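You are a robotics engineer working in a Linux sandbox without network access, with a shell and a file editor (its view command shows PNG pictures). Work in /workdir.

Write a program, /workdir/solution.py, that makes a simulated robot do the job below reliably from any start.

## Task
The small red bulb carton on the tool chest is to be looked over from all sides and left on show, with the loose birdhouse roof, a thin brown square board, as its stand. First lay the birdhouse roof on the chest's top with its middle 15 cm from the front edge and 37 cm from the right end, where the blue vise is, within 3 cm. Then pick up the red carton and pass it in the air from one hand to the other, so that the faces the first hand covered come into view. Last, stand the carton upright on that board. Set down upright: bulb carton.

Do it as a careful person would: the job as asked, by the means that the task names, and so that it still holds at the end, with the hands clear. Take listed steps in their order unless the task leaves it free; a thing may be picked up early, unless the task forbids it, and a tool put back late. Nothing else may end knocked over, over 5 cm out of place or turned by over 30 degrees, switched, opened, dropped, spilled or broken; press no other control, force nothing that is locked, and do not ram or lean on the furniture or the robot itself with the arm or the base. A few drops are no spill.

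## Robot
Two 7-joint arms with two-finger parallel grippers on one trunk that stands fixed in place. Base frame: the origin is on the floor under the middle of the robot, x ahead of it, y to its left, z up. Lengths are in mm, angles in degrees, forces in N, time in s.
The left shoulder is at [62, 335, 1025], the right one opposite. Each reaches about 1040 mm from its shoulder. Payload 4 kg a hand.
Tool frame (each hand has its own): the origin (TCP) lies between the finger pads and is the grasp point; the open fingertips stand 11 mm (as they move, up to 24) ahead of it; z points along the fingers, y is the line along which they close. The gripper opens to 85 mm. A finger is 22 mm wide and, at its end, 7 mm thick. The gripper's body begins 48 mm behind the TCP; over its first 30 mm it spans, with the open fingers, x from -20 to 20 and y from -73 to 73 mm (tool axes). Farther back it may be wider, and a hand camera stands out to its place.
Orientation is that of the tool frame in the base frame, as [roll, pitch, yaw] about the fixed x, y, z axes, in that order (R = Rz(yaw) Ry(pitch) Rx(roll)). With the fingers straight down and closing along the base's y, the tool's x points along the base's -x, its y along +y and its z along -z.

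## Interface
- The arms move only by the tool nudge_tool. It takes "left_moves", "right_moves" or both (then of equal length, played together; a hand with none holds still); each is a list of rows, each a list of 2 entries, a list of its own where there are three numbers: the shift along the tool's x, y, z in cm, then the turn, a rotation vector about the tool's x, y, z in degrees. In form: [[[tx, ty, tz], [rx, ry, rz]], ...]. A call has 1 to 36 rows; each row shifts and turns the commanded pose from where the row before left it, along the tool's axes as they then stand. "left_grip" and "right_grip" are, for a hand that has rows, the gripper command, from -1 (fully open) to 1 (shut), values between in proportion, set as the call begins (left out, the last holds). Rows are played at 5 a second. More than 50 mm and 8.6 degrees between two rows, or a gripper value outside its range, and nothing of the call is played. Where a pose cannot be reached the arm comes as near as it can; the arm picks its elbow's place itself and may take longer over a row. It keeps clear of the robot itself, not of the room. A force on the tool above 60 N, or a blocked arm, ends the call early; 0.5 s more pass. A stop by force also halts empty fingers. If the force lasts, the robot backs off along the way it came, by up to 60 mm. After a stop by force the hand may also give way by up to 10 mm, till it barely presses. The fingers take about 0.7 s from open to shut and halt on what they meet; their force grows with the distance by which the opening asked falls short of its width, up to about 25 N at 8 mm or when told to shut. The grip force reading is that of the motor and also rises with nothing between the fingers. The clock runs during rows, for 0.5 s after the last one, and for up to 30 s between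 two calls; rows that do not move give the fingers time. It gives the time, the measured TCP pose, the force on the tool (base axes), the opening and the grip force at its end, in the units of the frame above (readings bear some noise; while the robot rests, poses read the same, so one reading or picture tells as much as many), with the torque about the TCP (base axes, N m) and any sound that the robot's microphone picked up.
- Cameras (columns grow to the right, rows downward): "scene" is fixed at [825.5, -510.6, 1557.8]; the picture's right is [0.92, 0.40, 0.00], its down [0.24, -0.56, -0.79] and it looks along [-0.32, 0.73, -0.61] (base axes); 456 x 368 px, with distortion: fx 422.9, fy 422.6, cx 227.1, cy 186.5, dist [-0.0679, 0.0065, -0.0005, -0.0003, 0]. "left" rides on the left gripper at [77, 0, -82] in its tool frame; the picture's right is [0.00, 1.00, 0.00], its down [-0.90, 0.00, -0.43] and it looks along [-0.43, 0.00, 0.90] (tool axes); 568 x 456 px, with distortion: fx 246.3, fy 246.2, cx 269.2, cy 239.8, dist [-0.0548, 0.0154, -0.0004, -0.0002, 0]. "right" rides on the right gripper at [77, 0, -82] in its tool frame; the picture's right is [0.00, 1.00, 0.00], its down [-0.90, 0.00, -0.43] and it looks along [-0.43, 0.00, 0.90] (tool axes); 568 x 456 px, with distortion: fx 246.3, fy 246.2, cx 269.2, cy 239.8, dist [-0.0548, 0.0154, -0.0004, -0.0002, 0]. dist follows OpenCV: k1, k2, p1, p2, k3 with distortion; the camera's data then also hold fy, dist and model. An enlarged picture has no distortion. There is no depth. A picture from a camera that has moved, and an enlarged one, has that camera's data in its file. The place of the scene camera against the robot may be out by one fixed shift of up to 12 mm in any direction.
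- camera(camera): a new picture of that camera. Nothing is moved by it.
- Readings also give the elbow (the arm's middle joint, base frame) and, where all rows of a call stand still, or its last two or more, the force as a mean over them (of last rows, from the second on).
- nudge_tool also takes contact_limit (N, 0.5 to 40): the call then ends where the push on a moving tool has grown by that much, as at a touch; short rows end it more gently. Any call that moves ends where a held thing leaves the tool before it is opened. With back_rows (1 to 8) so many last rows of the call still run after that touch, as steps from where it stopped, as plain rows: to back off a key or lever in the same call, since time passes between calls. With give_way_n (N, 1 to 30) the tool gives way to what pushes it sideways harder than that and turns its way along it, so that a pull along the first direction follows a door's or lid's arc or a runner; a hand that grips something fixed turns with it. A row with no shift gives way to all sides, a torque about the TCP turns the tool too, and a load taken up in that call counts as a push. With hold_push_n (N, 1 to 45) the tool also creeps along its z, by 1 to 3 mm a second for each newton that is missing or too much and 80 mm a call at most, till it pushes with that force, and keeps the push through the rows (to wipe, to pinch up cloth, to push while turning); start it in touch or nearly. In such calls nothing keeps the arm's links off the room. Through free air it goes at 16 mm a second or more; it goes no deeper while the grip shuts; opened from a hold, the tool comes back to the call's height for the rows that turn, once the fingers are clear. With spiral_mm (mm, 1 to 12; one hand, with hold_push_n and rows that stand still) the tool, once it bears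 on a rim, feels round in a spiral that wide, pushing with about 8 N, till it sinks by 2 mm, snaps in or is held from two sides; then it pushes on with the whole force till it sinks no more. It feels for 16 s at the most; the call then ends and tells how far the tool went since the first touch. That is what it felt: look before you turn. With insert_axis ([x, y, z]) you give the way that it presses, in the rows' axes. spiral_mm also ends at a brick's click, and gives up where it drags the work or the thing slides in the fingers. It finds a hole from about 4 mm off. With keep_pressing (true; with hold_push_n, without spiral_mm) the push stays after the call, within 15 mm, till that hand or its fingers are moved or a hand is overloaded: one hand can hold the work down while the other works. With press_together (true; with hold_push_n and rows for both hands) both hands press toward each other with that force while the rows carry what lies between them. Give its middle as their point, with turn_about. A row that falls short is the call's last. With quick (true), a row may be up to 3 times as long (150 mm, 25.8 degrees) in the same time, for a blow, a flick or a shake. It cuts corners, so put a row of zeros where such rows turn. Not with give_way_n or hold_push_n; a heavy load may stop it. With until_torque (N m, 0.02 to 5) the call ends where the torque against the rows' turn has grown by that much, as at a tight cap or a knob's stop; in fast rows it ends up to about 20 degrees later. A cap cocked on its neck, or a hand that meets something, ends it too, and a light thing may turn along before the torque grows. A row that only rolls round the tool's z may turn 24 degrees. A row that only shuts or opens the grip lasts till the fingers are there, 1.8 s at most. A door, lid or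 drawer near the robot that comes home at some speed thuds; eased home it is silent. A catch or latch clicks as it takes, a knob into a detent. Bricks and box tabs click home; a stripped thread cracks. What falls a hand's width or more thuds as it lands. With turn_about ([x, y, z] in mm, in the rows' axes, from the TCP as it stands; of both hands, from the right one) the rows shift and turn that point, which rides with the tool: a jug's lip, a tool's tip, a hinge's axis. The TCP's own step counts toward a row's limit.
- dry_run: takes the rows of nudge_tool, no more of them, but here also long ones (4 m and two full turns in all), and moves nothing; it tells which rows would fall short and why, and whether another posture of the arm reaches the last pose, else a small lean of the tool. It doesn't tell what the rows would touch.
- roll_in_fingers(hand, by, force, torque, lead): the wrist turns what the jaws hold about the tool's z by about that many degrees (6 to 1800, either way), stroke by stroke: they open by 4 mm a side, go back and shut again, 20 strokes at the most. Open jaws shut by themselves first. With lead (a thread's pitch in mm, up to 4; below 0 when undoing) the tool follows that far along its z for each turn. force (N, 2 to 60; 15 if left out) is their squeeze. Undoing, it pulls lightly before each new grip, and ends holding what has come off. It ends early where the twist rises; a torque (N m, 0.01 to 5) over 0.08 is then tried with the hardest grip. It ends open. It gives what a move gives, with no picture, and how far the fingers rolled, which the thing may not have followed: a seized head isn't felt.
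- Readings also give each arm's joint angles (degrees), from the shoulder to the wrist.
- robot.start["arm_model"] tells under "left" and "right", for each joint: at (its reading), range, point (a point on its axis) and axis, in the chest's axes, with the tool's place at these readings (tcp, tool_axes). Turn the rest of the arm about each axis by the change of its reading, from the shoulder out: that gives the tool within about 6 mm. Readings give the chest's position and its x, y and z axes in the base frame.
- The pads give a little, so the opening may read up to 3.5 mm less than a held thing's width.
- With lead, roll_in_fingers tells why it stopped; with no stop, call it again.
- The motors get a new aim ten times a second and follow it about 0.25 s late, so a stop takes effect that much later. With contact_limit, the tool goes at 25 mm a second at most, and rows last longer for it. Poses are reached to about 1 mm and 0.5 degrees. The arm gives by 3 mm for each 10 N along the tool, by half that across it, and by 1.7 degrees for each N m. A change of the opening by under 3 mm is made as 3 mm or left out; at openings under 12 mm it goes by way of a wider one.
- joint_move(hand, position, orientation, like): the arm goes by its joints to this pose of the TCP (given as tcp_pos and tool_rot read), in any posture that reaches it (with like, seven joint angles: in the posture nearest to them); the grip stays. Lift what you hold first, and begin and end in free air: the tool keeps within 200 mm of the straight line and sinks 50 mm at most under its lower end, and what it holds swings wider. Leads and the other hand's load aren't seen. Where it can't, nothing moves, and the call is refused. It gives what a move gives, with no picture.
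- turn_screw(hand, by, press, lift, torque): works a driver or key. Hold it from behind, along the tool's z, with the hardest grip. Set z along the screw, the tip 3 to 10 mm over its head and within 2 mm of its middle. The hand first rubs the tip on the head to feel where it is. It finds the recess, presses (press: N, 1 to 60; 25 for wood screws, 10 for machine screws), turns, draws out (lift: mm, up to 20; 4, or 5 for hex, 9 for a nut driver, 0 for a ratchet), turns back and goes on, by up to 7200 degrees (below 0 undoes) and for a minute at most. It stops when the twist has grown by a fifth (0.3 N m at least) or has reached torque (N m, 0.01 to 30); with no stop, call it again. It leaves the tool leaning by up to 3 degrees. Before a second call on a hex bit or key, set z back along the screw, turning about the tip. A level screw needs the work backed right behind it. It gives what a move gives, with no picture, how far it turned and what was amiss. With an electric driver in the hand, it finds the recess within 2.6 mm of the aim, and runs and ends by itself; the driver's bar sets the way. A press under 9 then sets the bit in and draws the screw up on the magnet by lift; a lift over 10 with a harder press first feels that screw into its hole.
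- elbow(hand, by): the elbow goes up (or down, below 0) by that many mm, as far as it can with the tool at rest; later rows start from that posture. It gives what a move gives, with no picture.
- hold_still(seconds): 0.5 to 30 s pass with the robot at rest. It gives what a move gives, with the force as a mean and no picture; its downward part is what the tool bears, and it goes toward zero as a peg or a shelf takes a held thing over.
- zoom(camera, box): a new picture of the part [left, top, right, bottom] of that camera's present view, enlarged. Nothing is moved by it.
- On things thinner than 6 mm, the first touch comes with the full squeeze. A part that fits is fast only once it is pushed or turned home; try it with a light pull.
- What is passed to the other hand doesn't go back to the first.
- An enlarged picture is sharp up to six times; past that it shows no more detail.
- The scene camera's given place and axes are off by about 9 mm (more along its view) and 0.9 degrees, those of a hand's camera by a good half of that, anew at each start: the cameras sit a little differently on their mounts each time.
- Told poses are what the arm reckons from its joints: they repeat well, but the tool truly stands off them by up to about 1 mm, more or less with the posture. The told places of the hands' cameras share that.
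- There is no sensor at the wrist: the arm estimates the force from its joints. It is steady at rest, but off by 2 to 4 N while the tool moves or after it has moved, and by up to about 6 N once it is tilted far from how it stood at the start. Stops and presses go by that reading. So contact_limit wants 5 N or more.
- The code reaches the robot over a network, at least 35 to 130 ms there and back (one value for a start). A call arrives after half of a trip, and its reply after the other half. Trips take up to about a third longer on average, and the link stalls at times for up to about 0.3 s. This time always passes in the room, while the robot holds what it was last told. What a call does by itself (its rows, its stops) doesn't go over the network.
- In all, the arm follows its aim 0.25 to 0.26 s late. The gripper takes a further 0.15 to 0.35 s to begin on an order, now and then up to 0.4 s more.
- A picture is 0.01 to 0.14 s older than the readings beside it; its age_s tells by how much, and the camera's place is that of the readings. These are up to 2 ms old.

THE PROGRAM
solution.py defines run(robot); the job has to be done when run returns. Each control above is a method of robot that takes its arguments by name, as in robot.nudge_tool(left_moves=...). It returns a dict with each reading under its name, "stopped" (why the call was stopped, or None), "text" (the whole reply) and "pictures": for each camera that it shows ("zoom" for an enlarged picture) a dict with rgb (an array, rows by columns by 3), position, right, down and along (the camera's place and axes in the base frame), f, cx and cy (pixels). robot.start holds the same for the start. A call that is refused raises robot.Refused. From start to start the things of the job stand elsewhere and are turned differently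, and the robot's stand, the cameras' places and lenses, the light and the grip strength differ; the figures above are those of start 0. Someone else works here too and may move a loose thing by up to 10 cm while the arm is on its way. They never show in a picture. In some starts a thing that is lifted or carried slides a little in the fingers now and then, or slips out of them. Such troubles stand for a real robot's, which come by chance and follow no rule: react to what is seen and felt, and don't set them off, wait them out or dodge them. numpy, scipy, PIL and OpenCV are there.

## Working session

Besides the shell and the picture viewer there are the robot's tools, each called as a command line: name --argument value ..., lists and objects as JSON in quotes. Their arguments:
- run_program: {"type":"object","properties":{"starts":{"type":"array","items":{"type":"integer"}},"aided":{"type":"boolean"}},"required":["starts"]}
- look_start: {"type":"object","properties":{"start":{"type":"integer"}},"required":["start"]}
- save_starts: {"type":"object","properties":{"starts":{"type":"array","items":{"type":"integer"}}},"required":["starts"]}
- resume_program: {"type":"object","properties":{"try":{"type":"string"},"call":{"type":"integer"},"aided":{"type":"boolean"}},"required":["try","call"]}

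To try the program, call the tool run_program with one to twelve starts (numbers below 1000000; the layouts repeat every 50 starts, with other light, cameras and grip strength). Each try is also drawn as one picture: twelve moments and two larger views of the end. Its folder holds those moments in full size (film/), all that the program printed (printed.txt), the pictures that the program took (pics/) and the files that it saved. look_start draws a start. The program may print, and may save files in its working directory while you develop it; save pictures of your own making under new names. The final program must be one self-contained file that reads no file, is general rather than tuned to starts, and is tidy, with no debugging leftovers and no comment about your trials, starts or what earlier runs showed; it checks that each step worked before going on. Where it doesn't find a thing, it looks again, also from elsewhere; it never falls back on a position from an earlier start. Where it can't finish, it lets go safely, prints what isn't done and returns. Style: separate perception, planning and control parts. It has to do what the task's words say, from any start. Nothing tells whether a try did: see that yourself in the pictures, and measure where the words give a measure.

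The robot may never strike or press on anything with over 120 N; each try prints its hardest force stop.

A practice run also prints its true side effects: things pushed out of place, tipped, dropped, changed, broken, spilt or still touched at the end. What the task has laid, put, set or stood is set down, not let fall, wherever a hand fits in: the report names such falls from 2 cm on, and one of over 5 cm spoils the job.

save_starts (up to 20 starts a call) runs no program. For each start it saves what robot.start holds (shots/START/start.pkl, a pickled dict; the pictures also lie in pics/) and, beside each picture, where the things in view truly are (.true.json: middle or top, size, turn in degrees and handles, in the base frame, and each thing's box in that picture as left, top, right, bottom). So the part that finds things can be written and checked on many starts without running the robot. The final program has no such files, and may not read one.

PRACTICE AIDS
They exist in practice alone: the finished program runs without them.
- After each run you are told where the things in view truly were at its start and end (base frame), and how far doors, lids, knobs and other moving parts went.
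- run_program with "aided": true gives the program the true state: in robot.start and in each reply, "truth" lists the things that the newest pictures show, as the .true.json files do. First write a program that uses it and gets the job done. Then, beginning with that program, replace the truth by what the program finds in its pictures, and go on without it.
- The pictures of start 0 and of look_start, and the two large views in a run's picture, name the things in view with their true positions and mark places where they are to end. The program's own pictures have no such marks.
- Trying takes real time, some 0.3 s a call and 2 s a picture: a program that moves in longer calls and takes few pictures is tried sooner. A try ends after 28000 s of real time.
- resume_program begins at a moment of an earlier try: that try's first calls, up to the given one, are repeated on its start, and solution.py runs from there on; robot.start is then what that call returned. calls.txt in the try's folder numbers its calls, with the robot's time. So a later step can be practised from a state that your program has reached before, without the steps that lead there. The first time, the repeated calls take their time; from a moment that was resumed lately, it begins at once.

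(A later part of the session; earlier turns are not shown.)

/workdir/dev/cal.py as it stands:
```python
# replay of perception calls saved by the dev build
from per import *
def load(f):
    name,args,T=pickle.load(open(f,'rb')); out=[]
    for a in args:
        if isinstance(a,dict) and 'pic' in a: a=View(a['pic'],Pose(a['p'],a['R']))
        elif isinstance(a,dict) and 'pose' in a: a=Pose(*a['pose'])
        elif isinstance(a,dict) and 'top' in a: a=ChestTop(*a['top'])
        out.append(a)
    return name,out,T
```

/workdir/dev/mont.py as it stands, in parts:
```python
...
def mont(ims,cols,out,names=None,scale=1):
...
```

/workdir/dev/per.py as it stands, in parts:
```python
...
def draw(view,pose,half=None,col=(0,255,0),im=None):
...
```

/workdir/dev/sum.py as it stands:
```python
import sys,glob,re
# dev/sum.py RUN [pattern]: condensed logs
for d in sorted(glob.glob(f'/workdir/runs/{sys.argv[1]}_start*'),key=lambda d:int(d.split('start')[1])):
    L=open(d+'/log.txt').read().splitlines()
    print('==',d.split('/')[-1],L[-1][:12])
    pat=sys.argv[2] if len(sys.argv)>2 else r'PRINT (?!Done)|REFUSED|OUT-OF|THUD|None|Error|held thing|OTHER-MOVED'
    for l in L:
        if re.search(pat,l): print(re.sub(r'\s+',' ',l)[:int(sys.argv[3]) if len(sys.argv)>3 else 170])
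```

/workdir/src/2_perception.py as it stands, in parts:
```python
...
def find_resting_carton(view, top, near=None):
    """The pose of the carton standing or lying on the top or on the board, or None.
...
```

run_program --starts '[14,15,18,0,3,7]' --aided true

```text
start 14: the program ran to its end; ended at 197 s after 139 calls; force stops 0; side effects: none; picture: runs/020_start14/film.png
truly, at the start (base frame, mm): birdhouse roof middle [717.0, 70.0, 935.0], turned -104.0 degrees; bulb box middle [689.0, 408.0, 985.0], turned -135.0 degrees; bench vise screw middle [540.0, -255.0, 1003.0], turned to 3780.0 degrees (shut 0.0, open 7200.0); bench vise jaw middle [647.0, -280.0, 1009.0], slid to 42.0 (shut 0.0, open 80.0); marker middle [852.0, -82.0, 1000.0], turned -13.0 degrees; pencil middle [852.0, -58.0, 1000.0], turned -43.0 degrees
truly, at the end (base frame, mm): birdhouse roof middle [722.0, -38.0, 935.0], turned -105.0 degrees; tool chest top top [805.0, 580.0, 930.0], turned -90.0 degrees; bulb box middle [723.0, -37.0, 996.0], turned 91.0 degrees; bench vise screw middle [540.0, -255.0, 1003.0], turned to 3780.0 degrees (shut 0.0, open 7200.0); marker middle [852.0, -82.0, 1000.0], turned -13.0 degrees; pencil middle [852.0, -58.0, 1000.0], turned -43.0 degrees; bench vise jaw middle [647.0, -280.0, 1009.0], slid to 42.0 (shut 0.0, open 80.0); marker middle [876.0, -58.0, 1000.0], turned -41.0 degrees; marker middle [876.0, -82.0, 1000.0], turned -67.0 degrees; pen cup middle [864.0, -70.0, 980.0], turned 0.0 degrees; yard tool battery middle [938.0, -295.0, 1074.0], turned 0.0 degrees; big battery charger middle [938.0, -295.0, 975.0], turned 0.0 degrees
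truly, parts that move: bench vise screw turns from 0 (shut) to 7200 (open) degrees: 3780 at the start, 3780 to 3780 on the way, 3780 at the end; bench vise jaw slides from 0 (shut) to 80 (open) mm: 42 at the start, 42 to 42 on the way, 42 at the end; tool chest key turns from 0 (shut) to 90 (open) degrees: -0 at the start, -0 to -0 on the way, -0 at the end; top wide chest drawer slides from 0 (shut) to 340 (open) mm: 0 at the start, 0 to 0 on the way, 0 at the end; fourth wide chest drawer slides from 0 (shut) to 340 (open) mm: 0 at the start, 0 to 0 on the way, 0 at the end; third wide chest drawer slides from 0 (shut) to 340 (open) mm: 0 at the start, 0 to 0 on the way, 0 at the end; power station switch turns from 0 (shut) to 50 (open) degrees: 50 at the start, 50 to 50 on the way, 50 at the end
Trying again: the birdhouse roof is no longer seen in its place.
Done: the carton stands on the birdhouse roof.

start 15: the program ran to its end; ended at 150 s after 106 calls; force stops 0; side effects: none; picture: runs/020_start15/film.png
truly, at the start (base frame, mm): birdhouse roof middle [741.0, 179.0, 935.0], turned 21.0 degrees; tool chest top top [755.0, 530.0, 930.0], turned -90.0 degrees; bulb box middle [792.0, 470.0, 985.0], turned 166.0 degrees; bench vise screw middle [490.0, -305.0, 1003.0], turned to 3780.0 degrees (shut 0.0, open 7200.0); bench vise jaw middle [597.0, -330.0, 1009.0], slid to 42.0 (shut 0.0, open 80.0)
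truly, at the end (base frame, mm): birdhouse roof middle [673.0, -86.0, 935.0], turned 20.0 degrees; tool chest top top [755.0, 530.0, 930.0], turned -90.0 degrees; bulb box middle [676.0, -87.0, 996.0], turned 90.0 degrees; bench vise screw middle [490.0, -305.0, 1003.0], turned to 3780.0 degrees (shut 0.0, open 7200.0); bench vise jaw middle [597.0, -330.0, 1009.0], slid to 42.0 (shut 0.0, open 80.0); marker middle [923.0, -37.0, 1000.0], turned -42.0 degrees; pencil middle [923.0, -13.0, 1000.0], turned -40.0 degrees; marker middle [947.0, -37.0, 1000.0], turned -37.0 degrees; pen cup middle [935.0, -25.0, 980.0], turned 0.0 degrees; marker middle [947.0, -13.0, 1000.0], turned -43.0 degrees; yard tool battery middle [888.0, -345.0, 1074.0], turned 0.0 degrees; big battery charger middle [888.0, -345.0, 975.0], turned 0.0 degrees
truly, parts that move: bench vise screw turns from 0 (shut) to 7200 (open) degrees: 3780 at the start, 3780 to 3780 on the way, 3780 at the end; bench vise jaw slides from 0 (shut) to 80 (open) mm: 42 at the start, 42 to 42 on the way, 42 at the end; tool chest key turns from 0 (shut) to 90 (open) degrees: -0 at the start, -0 to -0 on the way, -0 at the end; top wide chest drawer slides from 0 (shut) to 340 (open) mm: 0 at the start, 0 to 0 on the way, 0 at the end; fourth wide chest drawer slides from 0 (shut) to 340 (open) mm: 0 at the start, 0 to 0 on the way, 0 at the end; power station switch turns from 0 (shut) to 50 (open) degrees: 50 at the start, 50 to 50 on the way, 50 at the end; third wide chest drawer slides from 0 (shut) to 340 (open) mm: 0 at the start, 0 to 0 on the way, 0 at the end
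Done: the carton stands on the birdhouse roof.

start 18: the program ran to its end; ended at 336 s after 215 calls; force stops 0; side effects: none; picture: runs/020_start18/film.png
truly, at the start (base frame, mm): birdhouse roof middle [794.0, -84.0, 935.0], turned 154.0 degrees; tool chest top top [805.0, 480.0, 930.0], turned -90.0 degrees; bulb box middle [725.0, 200.0, 985.0], turned -146.0 degrees; bench vise screw middle [540.0, -355.0, 1003.0], turned to 3780.0 degrees (shut 0.0, open 7200.0); bench vise jaw middle [647.0, -380.0, 1009.0], slid to 42.0 (shut 0.0, open 80.0)
truly, at the end (base frame, mm): birdhouse roof middle [724.0, -141.0, 935.0], turned 154.0 degrees; tool chest top top [805.0, 480.0, 930.0], turned -90.0 degrees; bulb box middle [726.0, -140.0, 996.0], turned 90.0 degrees; bench vise jaw middle [647.0, -380.0, 1009.0], slid to 42.0 (shut 0.0, open 80.0); bench vise screw middle [540.0, -355.0, 1003.0], turned to 3780.0 degrees (shut 0.0, open 7200.0); marker middle [932.0, -182.0, 1000.0], turned -12.0 degrees; pencil middle [932.0, -158.0, 1000.0], turned -44.0 degrees; marker middle [956.0, -158.0, 1000.0], turned -24.0 degrees; marker middle [956.0, -182.0, 1000.0], turned -28.0 degrees; pen cup middle [944.0, -170.0, 980.0], turned 0.0 degrees; yard tool battery middle [938.0, -395.0, 1074.0], turned 0.0 degrees
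truly, parts that move: bench vise screw turns from 0 (shut) to 7200 (open) degrees: 3780 at the start, 3780 to 3780 on the way, 3780 at the end; bench vise jaw slides from 0 (shut) to 80 (open) mm: 42 at the start, 42 to 42 on the way, 42 at the end; tool chest key turns from 0 (shut) to 90 (open) degrees: -0 at the start, -0 to -0 on the way, -0 at the end; top wide chest drawer slides from 0 (shut) to 340 (open) mm: 0 at the start, 0 to 0 on the way, 0 at the end; power station switch turns from 0 (shut) to 50 (open) degrees: 50 at the start, 50 to 50 on the way, 50 at the end; fourth wide chest drawer slides from 0 (shut) to 340 (open) mm: 0 at the start, 0 to 0 on the way, 0 at the end
Trying again: the birdhouse roof is no longer seen in its place.
Trying again: the carton is not where it was seen.
Done: the carton stands on the birdhouse roof.

start 0: the program ran to its end; ended at 243 s after 165 calls; force stops 0; side effects: none; picture: runs/020_start0/film.png
truly, at the start (base frame, mm): birdhouse roof middle [801.0, 75.0, 935.0], turned -57.0 degrees; tool chest top top [805.0, 580.0, 930.0], turned -90.0 degrees; bulb box middle [710.0, 532.0, 985.0], turned 3.0 degrees; bench vise screw middle [540.0, -255.0, 1003.0], turned to 3780.0 degrees (shut 0.0, open 7200.0); bench vise jaw middle [647.0, -280.0, 1009.0], slid to 42.0 (shut 0.0, open 80.0)
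truly, at the end (base frame, mm): birdhouse roof middle [721.0, -34.0, 935.0], turned -56.0 degrees; tool chest top top [805.0, 580.0, 930.0], turned -90.0 degrees; bulb box middle [723.0, -33.0, 996.0], turned -90.0 degrees; bench vise jaw middle [647.0, -280.0, 1009.0], slid to 42.0 (shut 0.0, open 80.0); bench vise screw middle [540.0, -255.0, 1003.0], turned to 3780.0 degrees (shut 0.0, open 7200.0); marker middle [973.0, -126.0, 1000.0], turned -21.0 degrees; pencil middle [973.0, -102.0, 1000.0], turned -27.0 degrees; marker middle [997.0, -102.0, 1000.0], turned -61.0 degrees; marker middle [997.0, -126.0, 1000.0], turned -41.0 degrees; pen cup middle [985.0, -114.0, 980.0], turned 0.0 degrees; yard tool battery middle [938.0, -295.0, 1074.0], turned 0.0 degrees
truly, parts that move: bench vise screw turns from 0 (shut) to 7200 (open) degrees: 3780 at the start, 3780 to 3780 on the way, 3780 at the end; bench vise jaw slides from 0 (shut) to 80 (open) mm: 42 at the start, 42 to 42 on the way, 42 at the end; tool chest key turns from 0 (shut) to 90 (open) degrees: -0 at the start, -0 to -0 on the way, -0 at the end; top wide chest drawer slides from 0 (shut) to 340 (open) mm: 0 at the start, 0 to 0 on the way, 0 at the end; power station switch turns from 0 (shut) to 50 (open) degrees: 50 at the start, 50 to 50 on the way, 50 at the end; fourth wide chest drawer slides from 0 (shut) to 340 (open) mm: 0 at the start, 0 to 0 on the way, 0 at the end; third wide chest drawer slides from 0 (shut) to 340 (open) mm: 0 at the start, 0 to 0 on the way, 0 at the end
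Trying again: the birdhouse roof is no longer seen in its place.
Done: the carton stands on the birdhouse roof.

start 3: the program ran to its end; ended at 130 s after 95 calls; force stops 0; side effects: none; picture: runs/020_start3/film.png
truly, at the start (base frame, mm): birdhouse roof middle [784.0, -36.0, 935.0], turned -75.0 degrees; tool chest top top [805.0, 480.0, 930.0], turned -90.0 degrees; bulb box middle [898.0, 542.0, 985.0], turned 52.0 degrees; bench vise screw middle [540.0, -355.0, 1003.0], turned to 3780.0 degrees (shut 0.0, open 7200.0); bench vise jaw middle [647.0, -380.0, 1009.0], slid to 42.0 (shut 0.0, open 80.0)
truly, at the end (base frame, mm): birdhouse roof middle [726.0, -136.0, 935.0], turned -71.0 degrees; tool chest top top [805.0, 480.0, 930.0], turned -90.0 degrees; bulb box middle [726.0, -136.0, 996.0], turned -91.0 degrees; bench vise screw middle [540.0, -355.0, 1003.0], turned to 3780.0 degrees (shut 0.0, open 7200.0); bench vise jaw middle [647.0, -380.0, 1009.0], slid to 42.0 (shut 0.0, open 80.0); marker middle [973.0, -78.0, 1000.0], turned -14.0 degrees; pencil middle [973.0, -54.0, 1000.0], turned -47.0 degrees; marker middle [997.0, -78.0, 1000.0], turned -2.0 degrees; pen cup middle [985.0, -66.0, 980.0], turned 0.0 degrees; marker middle [997.0, -54.0, 1000.0], turned -60.0 degrees; yard tool battery middle [938.0, -395.0, 1074.0], turned 0.0 degrees
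truly, parts that move: bench vise screw turns from 0 (shut) to 7200 (open) degrees: 3780 at the start, 3780 to 3780 on the way, 3780 at the end; bench vise jaw slides from 0 (shut) to 80 (open) mm: 42 at the start, 42 to 42 on the way, 42 at the end; tool chest key turns from 0 (shut) to 90 (open) degrees: -0 at the start, -0 to -0 on the way, -0 at the end; top wide chest drawer slides from 0 (shut) to 340 (open) mm: 0 at the start, 0 to 0 on the way, 0 at the end; fourth wide chest drawer slides from 0 (shut) to 340 (open) mm: 0 at the start, 0 to 0 on the way, 0 at the end; power station switch turns from 0 (shut) to 50 (open) degrees: 50 at the start, 50 to 50 on the way, 50 at the end
Done: the carton stands on the birdhouse roof.

start 7: the program ran to its end; ended at 231 s after 161 calls; force stops 0; side effects: vice screw was changed; picture: runs/020_start7/film.png
truly, at the start (base frame, mm): birdhouse roof middle [811.0, 67.0, 935.0], turned 8.0 degrees; tool chest top top [805.0, 580.0, 930.0], turned -90.0 degrees; bulb box middle [737.0, 323.0, 985.0], turned -73.0 degrees; bench vise screw middle [540.0, -255.0, 1003.0], turned to 3780.0 degrees (shut 0.0, open 7200.0); bench vise jaw middle [647.0, -280.0, 1009.0], slid to 42.0 (shut 0.0, open 80.0)
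truly, at the end (base frame, mm): birdhouse roof middle [713.0, -44.0, 935.0], turned 8.0 degrees; tool chest top top [805.0, 580.0, 930.0], turned -90.0 degrees; bulb box middle [715.0, -45.0, 996.0], turned -180.0 degrees; bench vise jaw middle [647.0, -280.0, 1009.0], slid to 42.1 (shut 0.0, open 80.0); bench vise screw middle [540.0, -253.0, 999.0], turned to 3788.8 degrees (shut 0.0, open 7200.0); tool chest key middle [582.0, 450.0, 879.0], turned to -0.0 degrees (shut 0.0, open 90.0); pencil middle [973.0, -125.0, 1000.0], turned -39.0 degrees; marker middle [973.0, -149.0, 1000.0], turned -25.0 degrees; yard tool battery middle [938.0, -295.0, 1074.0], turned 0.0 degrees; marker middle [997.0, -125.0, 1000.0], turned -45.0 degrees; marker middle [997.0, -149.0, 1000.0], turned -67.0 degrees; pen cup middle [985.0, -137.0, 980.0], turned 0.0 degrees
truly, parts that move: bench vise screw turns from 0 (shut) to 7200 (open) degrees: 3780 at the start, 3780 to 3788.8 on the way, 3788.8 at the end; bench vise jaw slides from 0 (shut) to 80 (open) mm: 42 at the start, 42 to 42.1 on the way, 42.1 at the end; tool chest key turns from 0 (shut) to 90 (open) degrees: -0 at the start, -0 to -0 on the way, -0 at the end; top wide chest drawer slides from 0 (shut) to 340 (open) mm: 0 at the start, 0 to 0 on the way, 0 at the end; power station switch turns from 0 (shut) to 50 (open) degrees: 50 at the start, 50 to 50 on the way, 50 at the end; fourth wide chest drawer slides from 0 (shut) to 340 (open) mm: 0 at the start, 0 to 0 on the way, 0 at the end; third wide chest drawer slides from 0 (shut) to 340 (open) mm: 0 at the start, 0 to 0 on the way, 0 at the end
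Trying again: the birdhouse roof is no longer seen in its place.
Done: the carton stands on the birdhouse roof.
```

```bash
cd /workdir; python3 dev/trouble.py 019 020; python3 dev/sum.py 020; sed -n '/SLID/,$p' runs/019_start16/log.txt | grep -E 'held|TRUTH' | sed 's/  */ /g' | cut -c1-130
```

```text
019_start13 F [11.4, 12.2, 10.0, 17.3, 10.1, 18.1] ++ merit>=1.04 board>=0.18   | NONE
019_start16 F [11.4, 15.5, 19.2] ++ merit>=1.01 board>=0.70 c74 carton moved [  3.  -1. -46.] tilt 0  
020_start0 F [8.4, 14.6, 10.7, 14.7, 16.6, 8.7, 13.4] +-+ merit>=1.06 board>=0.34 c92 carton moved [ 5. -6. -4.] tilt 11; c110 carton moved [5. 4. 0.] tilt 10; c113 r slid -2 tilt 3  | NONE
020_start3 F [11.5, 12.3, 12.4] ++ merit>=0.96 board>=0.64 c72 carton moved [  3.   0. -46.] tilt 0; c84 r slid -5 tilt 1  
020_start7 F [9.3, 12.5, 11.3, 9.7, 17.4, 7.6, 12.7] +-+ merit>=1.09 board>=0.34   | NONE
020_start14 F [14.8, 15.0, 16.4] +-+ merit>=1.01 board>=0.25   | NONE
020_start15 F [10.2, 17.6, 12.9, 12.1] ++ merit>=0.98 board>=0.65 c80 carton moved [  3.   2. -42.] tilt 0  
020_start18 F [11.5, 13.7, 11.8, 11.6, 12.3] ++ merit>=0.00 board>=0.33 c85 carton moved [-13.   7.  -2.] tilt 15; c104 carton moved [-9. -7.  1.] tilt 4; c107 carton moved [-56.  56. -40.] tilt 90; c122 carton moved [ 29. 107.   0.] tilt 90; c142 r slid -5 tilt 75; c143 r slid -6 tilt 60; c144 r slid -6 tilt 41; c145 r slid -4 tilt 21; c146 r slid -1 tilt 0  | NONE
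== 020_start0 [165  242.4]
[ 6 19.8] > find_mount None {} 0.0s
[ 96 136.4] > find_board None {'board': 0.34} 0.1s
[ 96 136.4] PRINT Trying again: the birdhouse roof is no longer seen in its place.
== 020_start3 [ 95  130.1]
== 020_start7 [161  231.0]
[ 6 19.6] > find_mount None {} 0.0s
[ 93 130.4] > find_board None {'board': 0.34} 0.1s
[ 93 130.4] PRINT Trying again: the birdhouse roof is no longer seen in its place.
[122 181.4] OTHER-MOVED bench vise screw [540.0, -253.0, 999.0]
== 020_start14 [139  196.5]
[ 6 19.1] > find_mount None {} 0.0s
[ 54 79.3] > find_board None {'board': 0.25} 0.1s
[ 54 79.3] PRINT Trying again: the birdhouse roof is no longer seen in its place.
== 020_start15 [106  150.2]
== 020_start18 [215  335.4]
[ 89 129.0] > find_board None {'board': 0.33} 0.1s
[ 89 129.0] PRINT Trying again: the birdhouse roof is no longer seen in its place.
[103 153.3] > find_resting_carton None {'level': 0.6, 'merit': 0.6} 0.3s
[106 156.7] > find_resting_carton None {'level': 0.0, 'merit': 0.0} 0.1s
[109 159.5] > find_resting_carton None {'level': 0.0, 'merit': 0.0} 0.1s
[109 159.5] PRINT Trying again: the carton is not where it was seen.
[ 76 122.1] TRUTH birdhouse roof [673.0, -88.0, 935.0] -162.0 0
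[ 76 122.1] TRUTH bulb box [690.0, 24.0, 985.0] -179.0 0
[ 78 123.2] > find_held_carton [692.3 24.3 984.5] err [ 2.3 0.3 -0.5] yaw -0.5 tilt 0.4/0 {'merit': 1.11} 0.2s
[ 79 124.6] TRUTH birdhouse roof [673.0, -89.0, 935.0] -162.0 0
[ 79 124.6] TRUTH bulb box [690.0, 23.0, 1031.0] -179.0 0
[ 80 126.2] TRUTH bulb box [688.0, 3.0, 1030.0] -180.0 0
[ 82 127.3] > find_held_carton [ 691.1 3.8 1029.6] err [ 3.1 0.8 -0.4] yaw 0.1 tilt 0.7/0 {'merit': 1.01} 0.2s
[ 83 129.0] TRUTH bulb box [672.0, -85.0, 1031.0] -180.0 1
[ 84 130.1] TRUTH bulb box [672.0, -84.0, 1031.0] -180.0 1
[ 85 130.1] > find_held_carton [ 674.7 -83.5 1030.8] err [ 2.7 0.5 -0.2] yaw 0.3 tilt 0.2/1 {'merit': 1.03} 0.2s
[ 86 132.0] TRUTH bulb box [672.0, -86.0, 1012.0] -180.0 0
[ 87 134.3] TRUTH bulb box [672.0, -86.0, 996.0] -180.0 0
```

```bash
cd /workdir; sed -n '/^\[11[5-9]/,/^\[124/p' runs/020_start7/log.txt | sed 's/  */ /g' | cut -c1-150|head -18; echo; sed -n '/^\[ 85/,/^\[109/p' runs/020_start18/log.txt | sed 's/  */ /g' | cut -c1-150; cd dev; cat > /tmp/v5.py <<'EOF'
import sys; sys.path.insert(0,'/workdir/dev')
from cal import *
ims=[]
for c in (99,103):
    f=glob.glob(f'/workdir/runs/020_start18/c{c:03d}_find_resting*.pkl')[0]; n,a,T=load(f)
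    ims.append(draw(a[0],find_resting_carton(*a) or a[2]))
mont(ims,2,'/workdir/pics/t.png',scale=0.9)
EOF
python3 /tmp/v5.py
```

```text
[115 172.8] nudge r 3 [ 594.6 156.7 1189.6] yaw 43 lean 45 op 85.1 0.0 F [-0.5 0.7 1.7] j [ 31 28 -21 62 16 47 -8] 
[116 174.8] joint r 0 [ 547.1 27.8 1229.8] yaw 19 lean 40 op 85.1 0.0 F [0.1 0.3 1.3] j [ 35 15 -14 69 25 62 -34] 
[118 175.8] > find_board [679.6 -95.5 940.9] err [ 0.6 -2.5 -0.1] yaw 0.5 tilt 0.0/0 {'board': 0.87} 0.3s
[119 178.0] nudge r 6 [ 590.8 -118.8 1040.8] yaw 15 lean 35 op 85.1 0.1 F [-2. 1. 0.8] j [ 17 16 -10 100 18 31 -23] 
[121 179.1] > find_board [679.4 -94.8 940.9] err [ 0.4 -1.8 -0.1] yaw 0.5 tilt 0.0/0 {'board': 0.91} 0.3s
[122 181.4] nudge r 3 [681.8 -94.6 981.5] yaw 15 lean 35 op 85.1 0.0 F [-1.3 0. 1.3] j [ 18 31 -8 88 19 28 -23] 
[122 181.4] OTHER-MOVED bench vise screw [540.0, -253.0, 999.0]
[123 184.3] nudge r 14 {'contact_limit': 6.0} [682.3 -94.6 956.1] yaw 15 lean 35 op 85.1 0.4 F [-0.4 -0.4 3.7] j [ 19 33 -6 90 20 24 -24] STOP stopped
[124 186.0] nudge r 6 {'hold_push_n': 8.0} [719.9 -40.6 956.2] yaw 15 lean 35 op 85.6 0.8 F [-2.2 -2.9 8.4] j [ 24 39 -5 78 20 29 -26] 

[ 85 124.8] nudge r 4 {'right_grip': -1.0} [ 708.3 -138.8 987.9] yaw 0 lean 79 op 85.0 0.1 F [-2.9 0.9 1.7] j [ 59 49 44 118 -21 -45 -23] 
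[ 85 124.8] TRUTH birdhouse roof [779.0, -184.0, 935.0] 153.0 0
[ 85 124.8] TRUTH bulb box [710.0, -133.0, 994.0] -179.0 15
[ 86 126.5] nudge r 5 [ 609.6 -139.7 1007.9] yaw 0 lean 79 op 85.0 0.0 F [-1.5 0.8 1.7] j [ 70 41 46 133 -28 -51 -19] 
[ 87 127.8] nudge r 3 [ 609.8 -138.9 1117.7] yaw 0 lean 79 op 85.0 0.1 F [-1.4 0. 1.7] j [ 84 25 62 127 -33 -34 1] 
[ 89 129.0] > find_board None {'board': 0.33} 0.1s
[ 89 129.0] PRINT Trying again: the birdhouse roof is no longer seen in its place.
[ 90 130.4] nudge r 2 [ 569.7 -153.4 1190. ] yaw 0 lean 78 op 85.0 0.0 F [-1.9 0.1 -0.6] j [118 14 93 127 -51 -27 28] 
[ 91 135.9] joint r 0 [ 552.2 -71.6 1229.9] yaw 14 lean 40 op 85.0 0.1 F [-1.4 0.6 1.1] j [ 27 7 -9 78 18 57 -26] 
[ 93 137.0] > find_resting_carton [ 709.1 -132.4 1002. ] err [-0.9 0.6 8. ] yaw 0.7 tilt 15.0/15 {'level': 0.85, 'merit': 1.23} 2.6s
[ 94 141.8] nudge r 3 [ 566.5 -176.1 1162.3] yaw 17 lean 45 op 85.0 0.0 F [-0.1 -0.3 1.1] j [ 14 0 -3 101 0 33 1] 
[ 96 142.9] > find_resting_carton [ 748.1 -111.8 954.5] err [ 38.1 21.2 -39.5] yaw 3.9 tilt 90.0/15 top-> 5 h 50 {'level': 0.86, 'merit': 0.86} 1.7s
[ 97 146.6] nudge r 2 [ 605.3 -159.3 1114.9] yaw 18 lean 45 op 85.0 0.0 F [-1.1 0. 0.4] j [ 14 8 -3 102 -2 25 3] 
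[ 99 147.7] > find_resting_carton [ 746.5 -111.6 954.5] err [ 36.5 21.4 -39.5] yaw 3.8 tilt 90.0/15 top-> -175 h 50 {'level': 0.86, 'merit': 0.86} 1.6
[100 150.8] nudge r 2 [ 650.2 -119.6 1085.6] yaw 5 lean 45 op 85.0 0.1 F [-1.8 -0.7 -0.5] j [ 44 18 22 95 18 26 -34] 
[101 152.2] nudge r 2 [ 670.8 -118.1 1005.1] yaw 5 lean 45 op 85.0 0.1 F [-1.5 -0.3 1.7] j [ 42 26 23 100 18 13 -36] 
[103 153.3] > find_resting_carton None {'level': 0.6, 'merit': 0.6} 0.3s
[104 155.6] nudge r 2 [ 649.1 -188.5 1033. ] yaw 5 lean 45 op 85.0 0.1 F [-0.4 0.7 0.8] j [ 31 18 16 106 17 13 -28] 
[104 155.6] TRUTH bulb box [701.0, -140.0, 995.0] -131.0 4
[105 156.7] TRUTH bulb box [701.0, -141.0, 995.0] -131.0 4
[106 156.7] > find_resting_carton None {'level': 0.0, 'merit': 0.0} 0.1s
[107 158.4] nudge r 4 [ 636.9 -51.6 1033. ] yaw 5 lean 45 op 85.0 0.1 F [-0.2 0. 1.2] j [ 57 26 30 97 22 22 -47] 
[107 158.4] TRUTH bulb box [645.0, -85.0, 955.0] -134.0 90
[109 159.5] > find_resting_carton None {'level': 0.0, 'merit': 0.0} 0.1s
```

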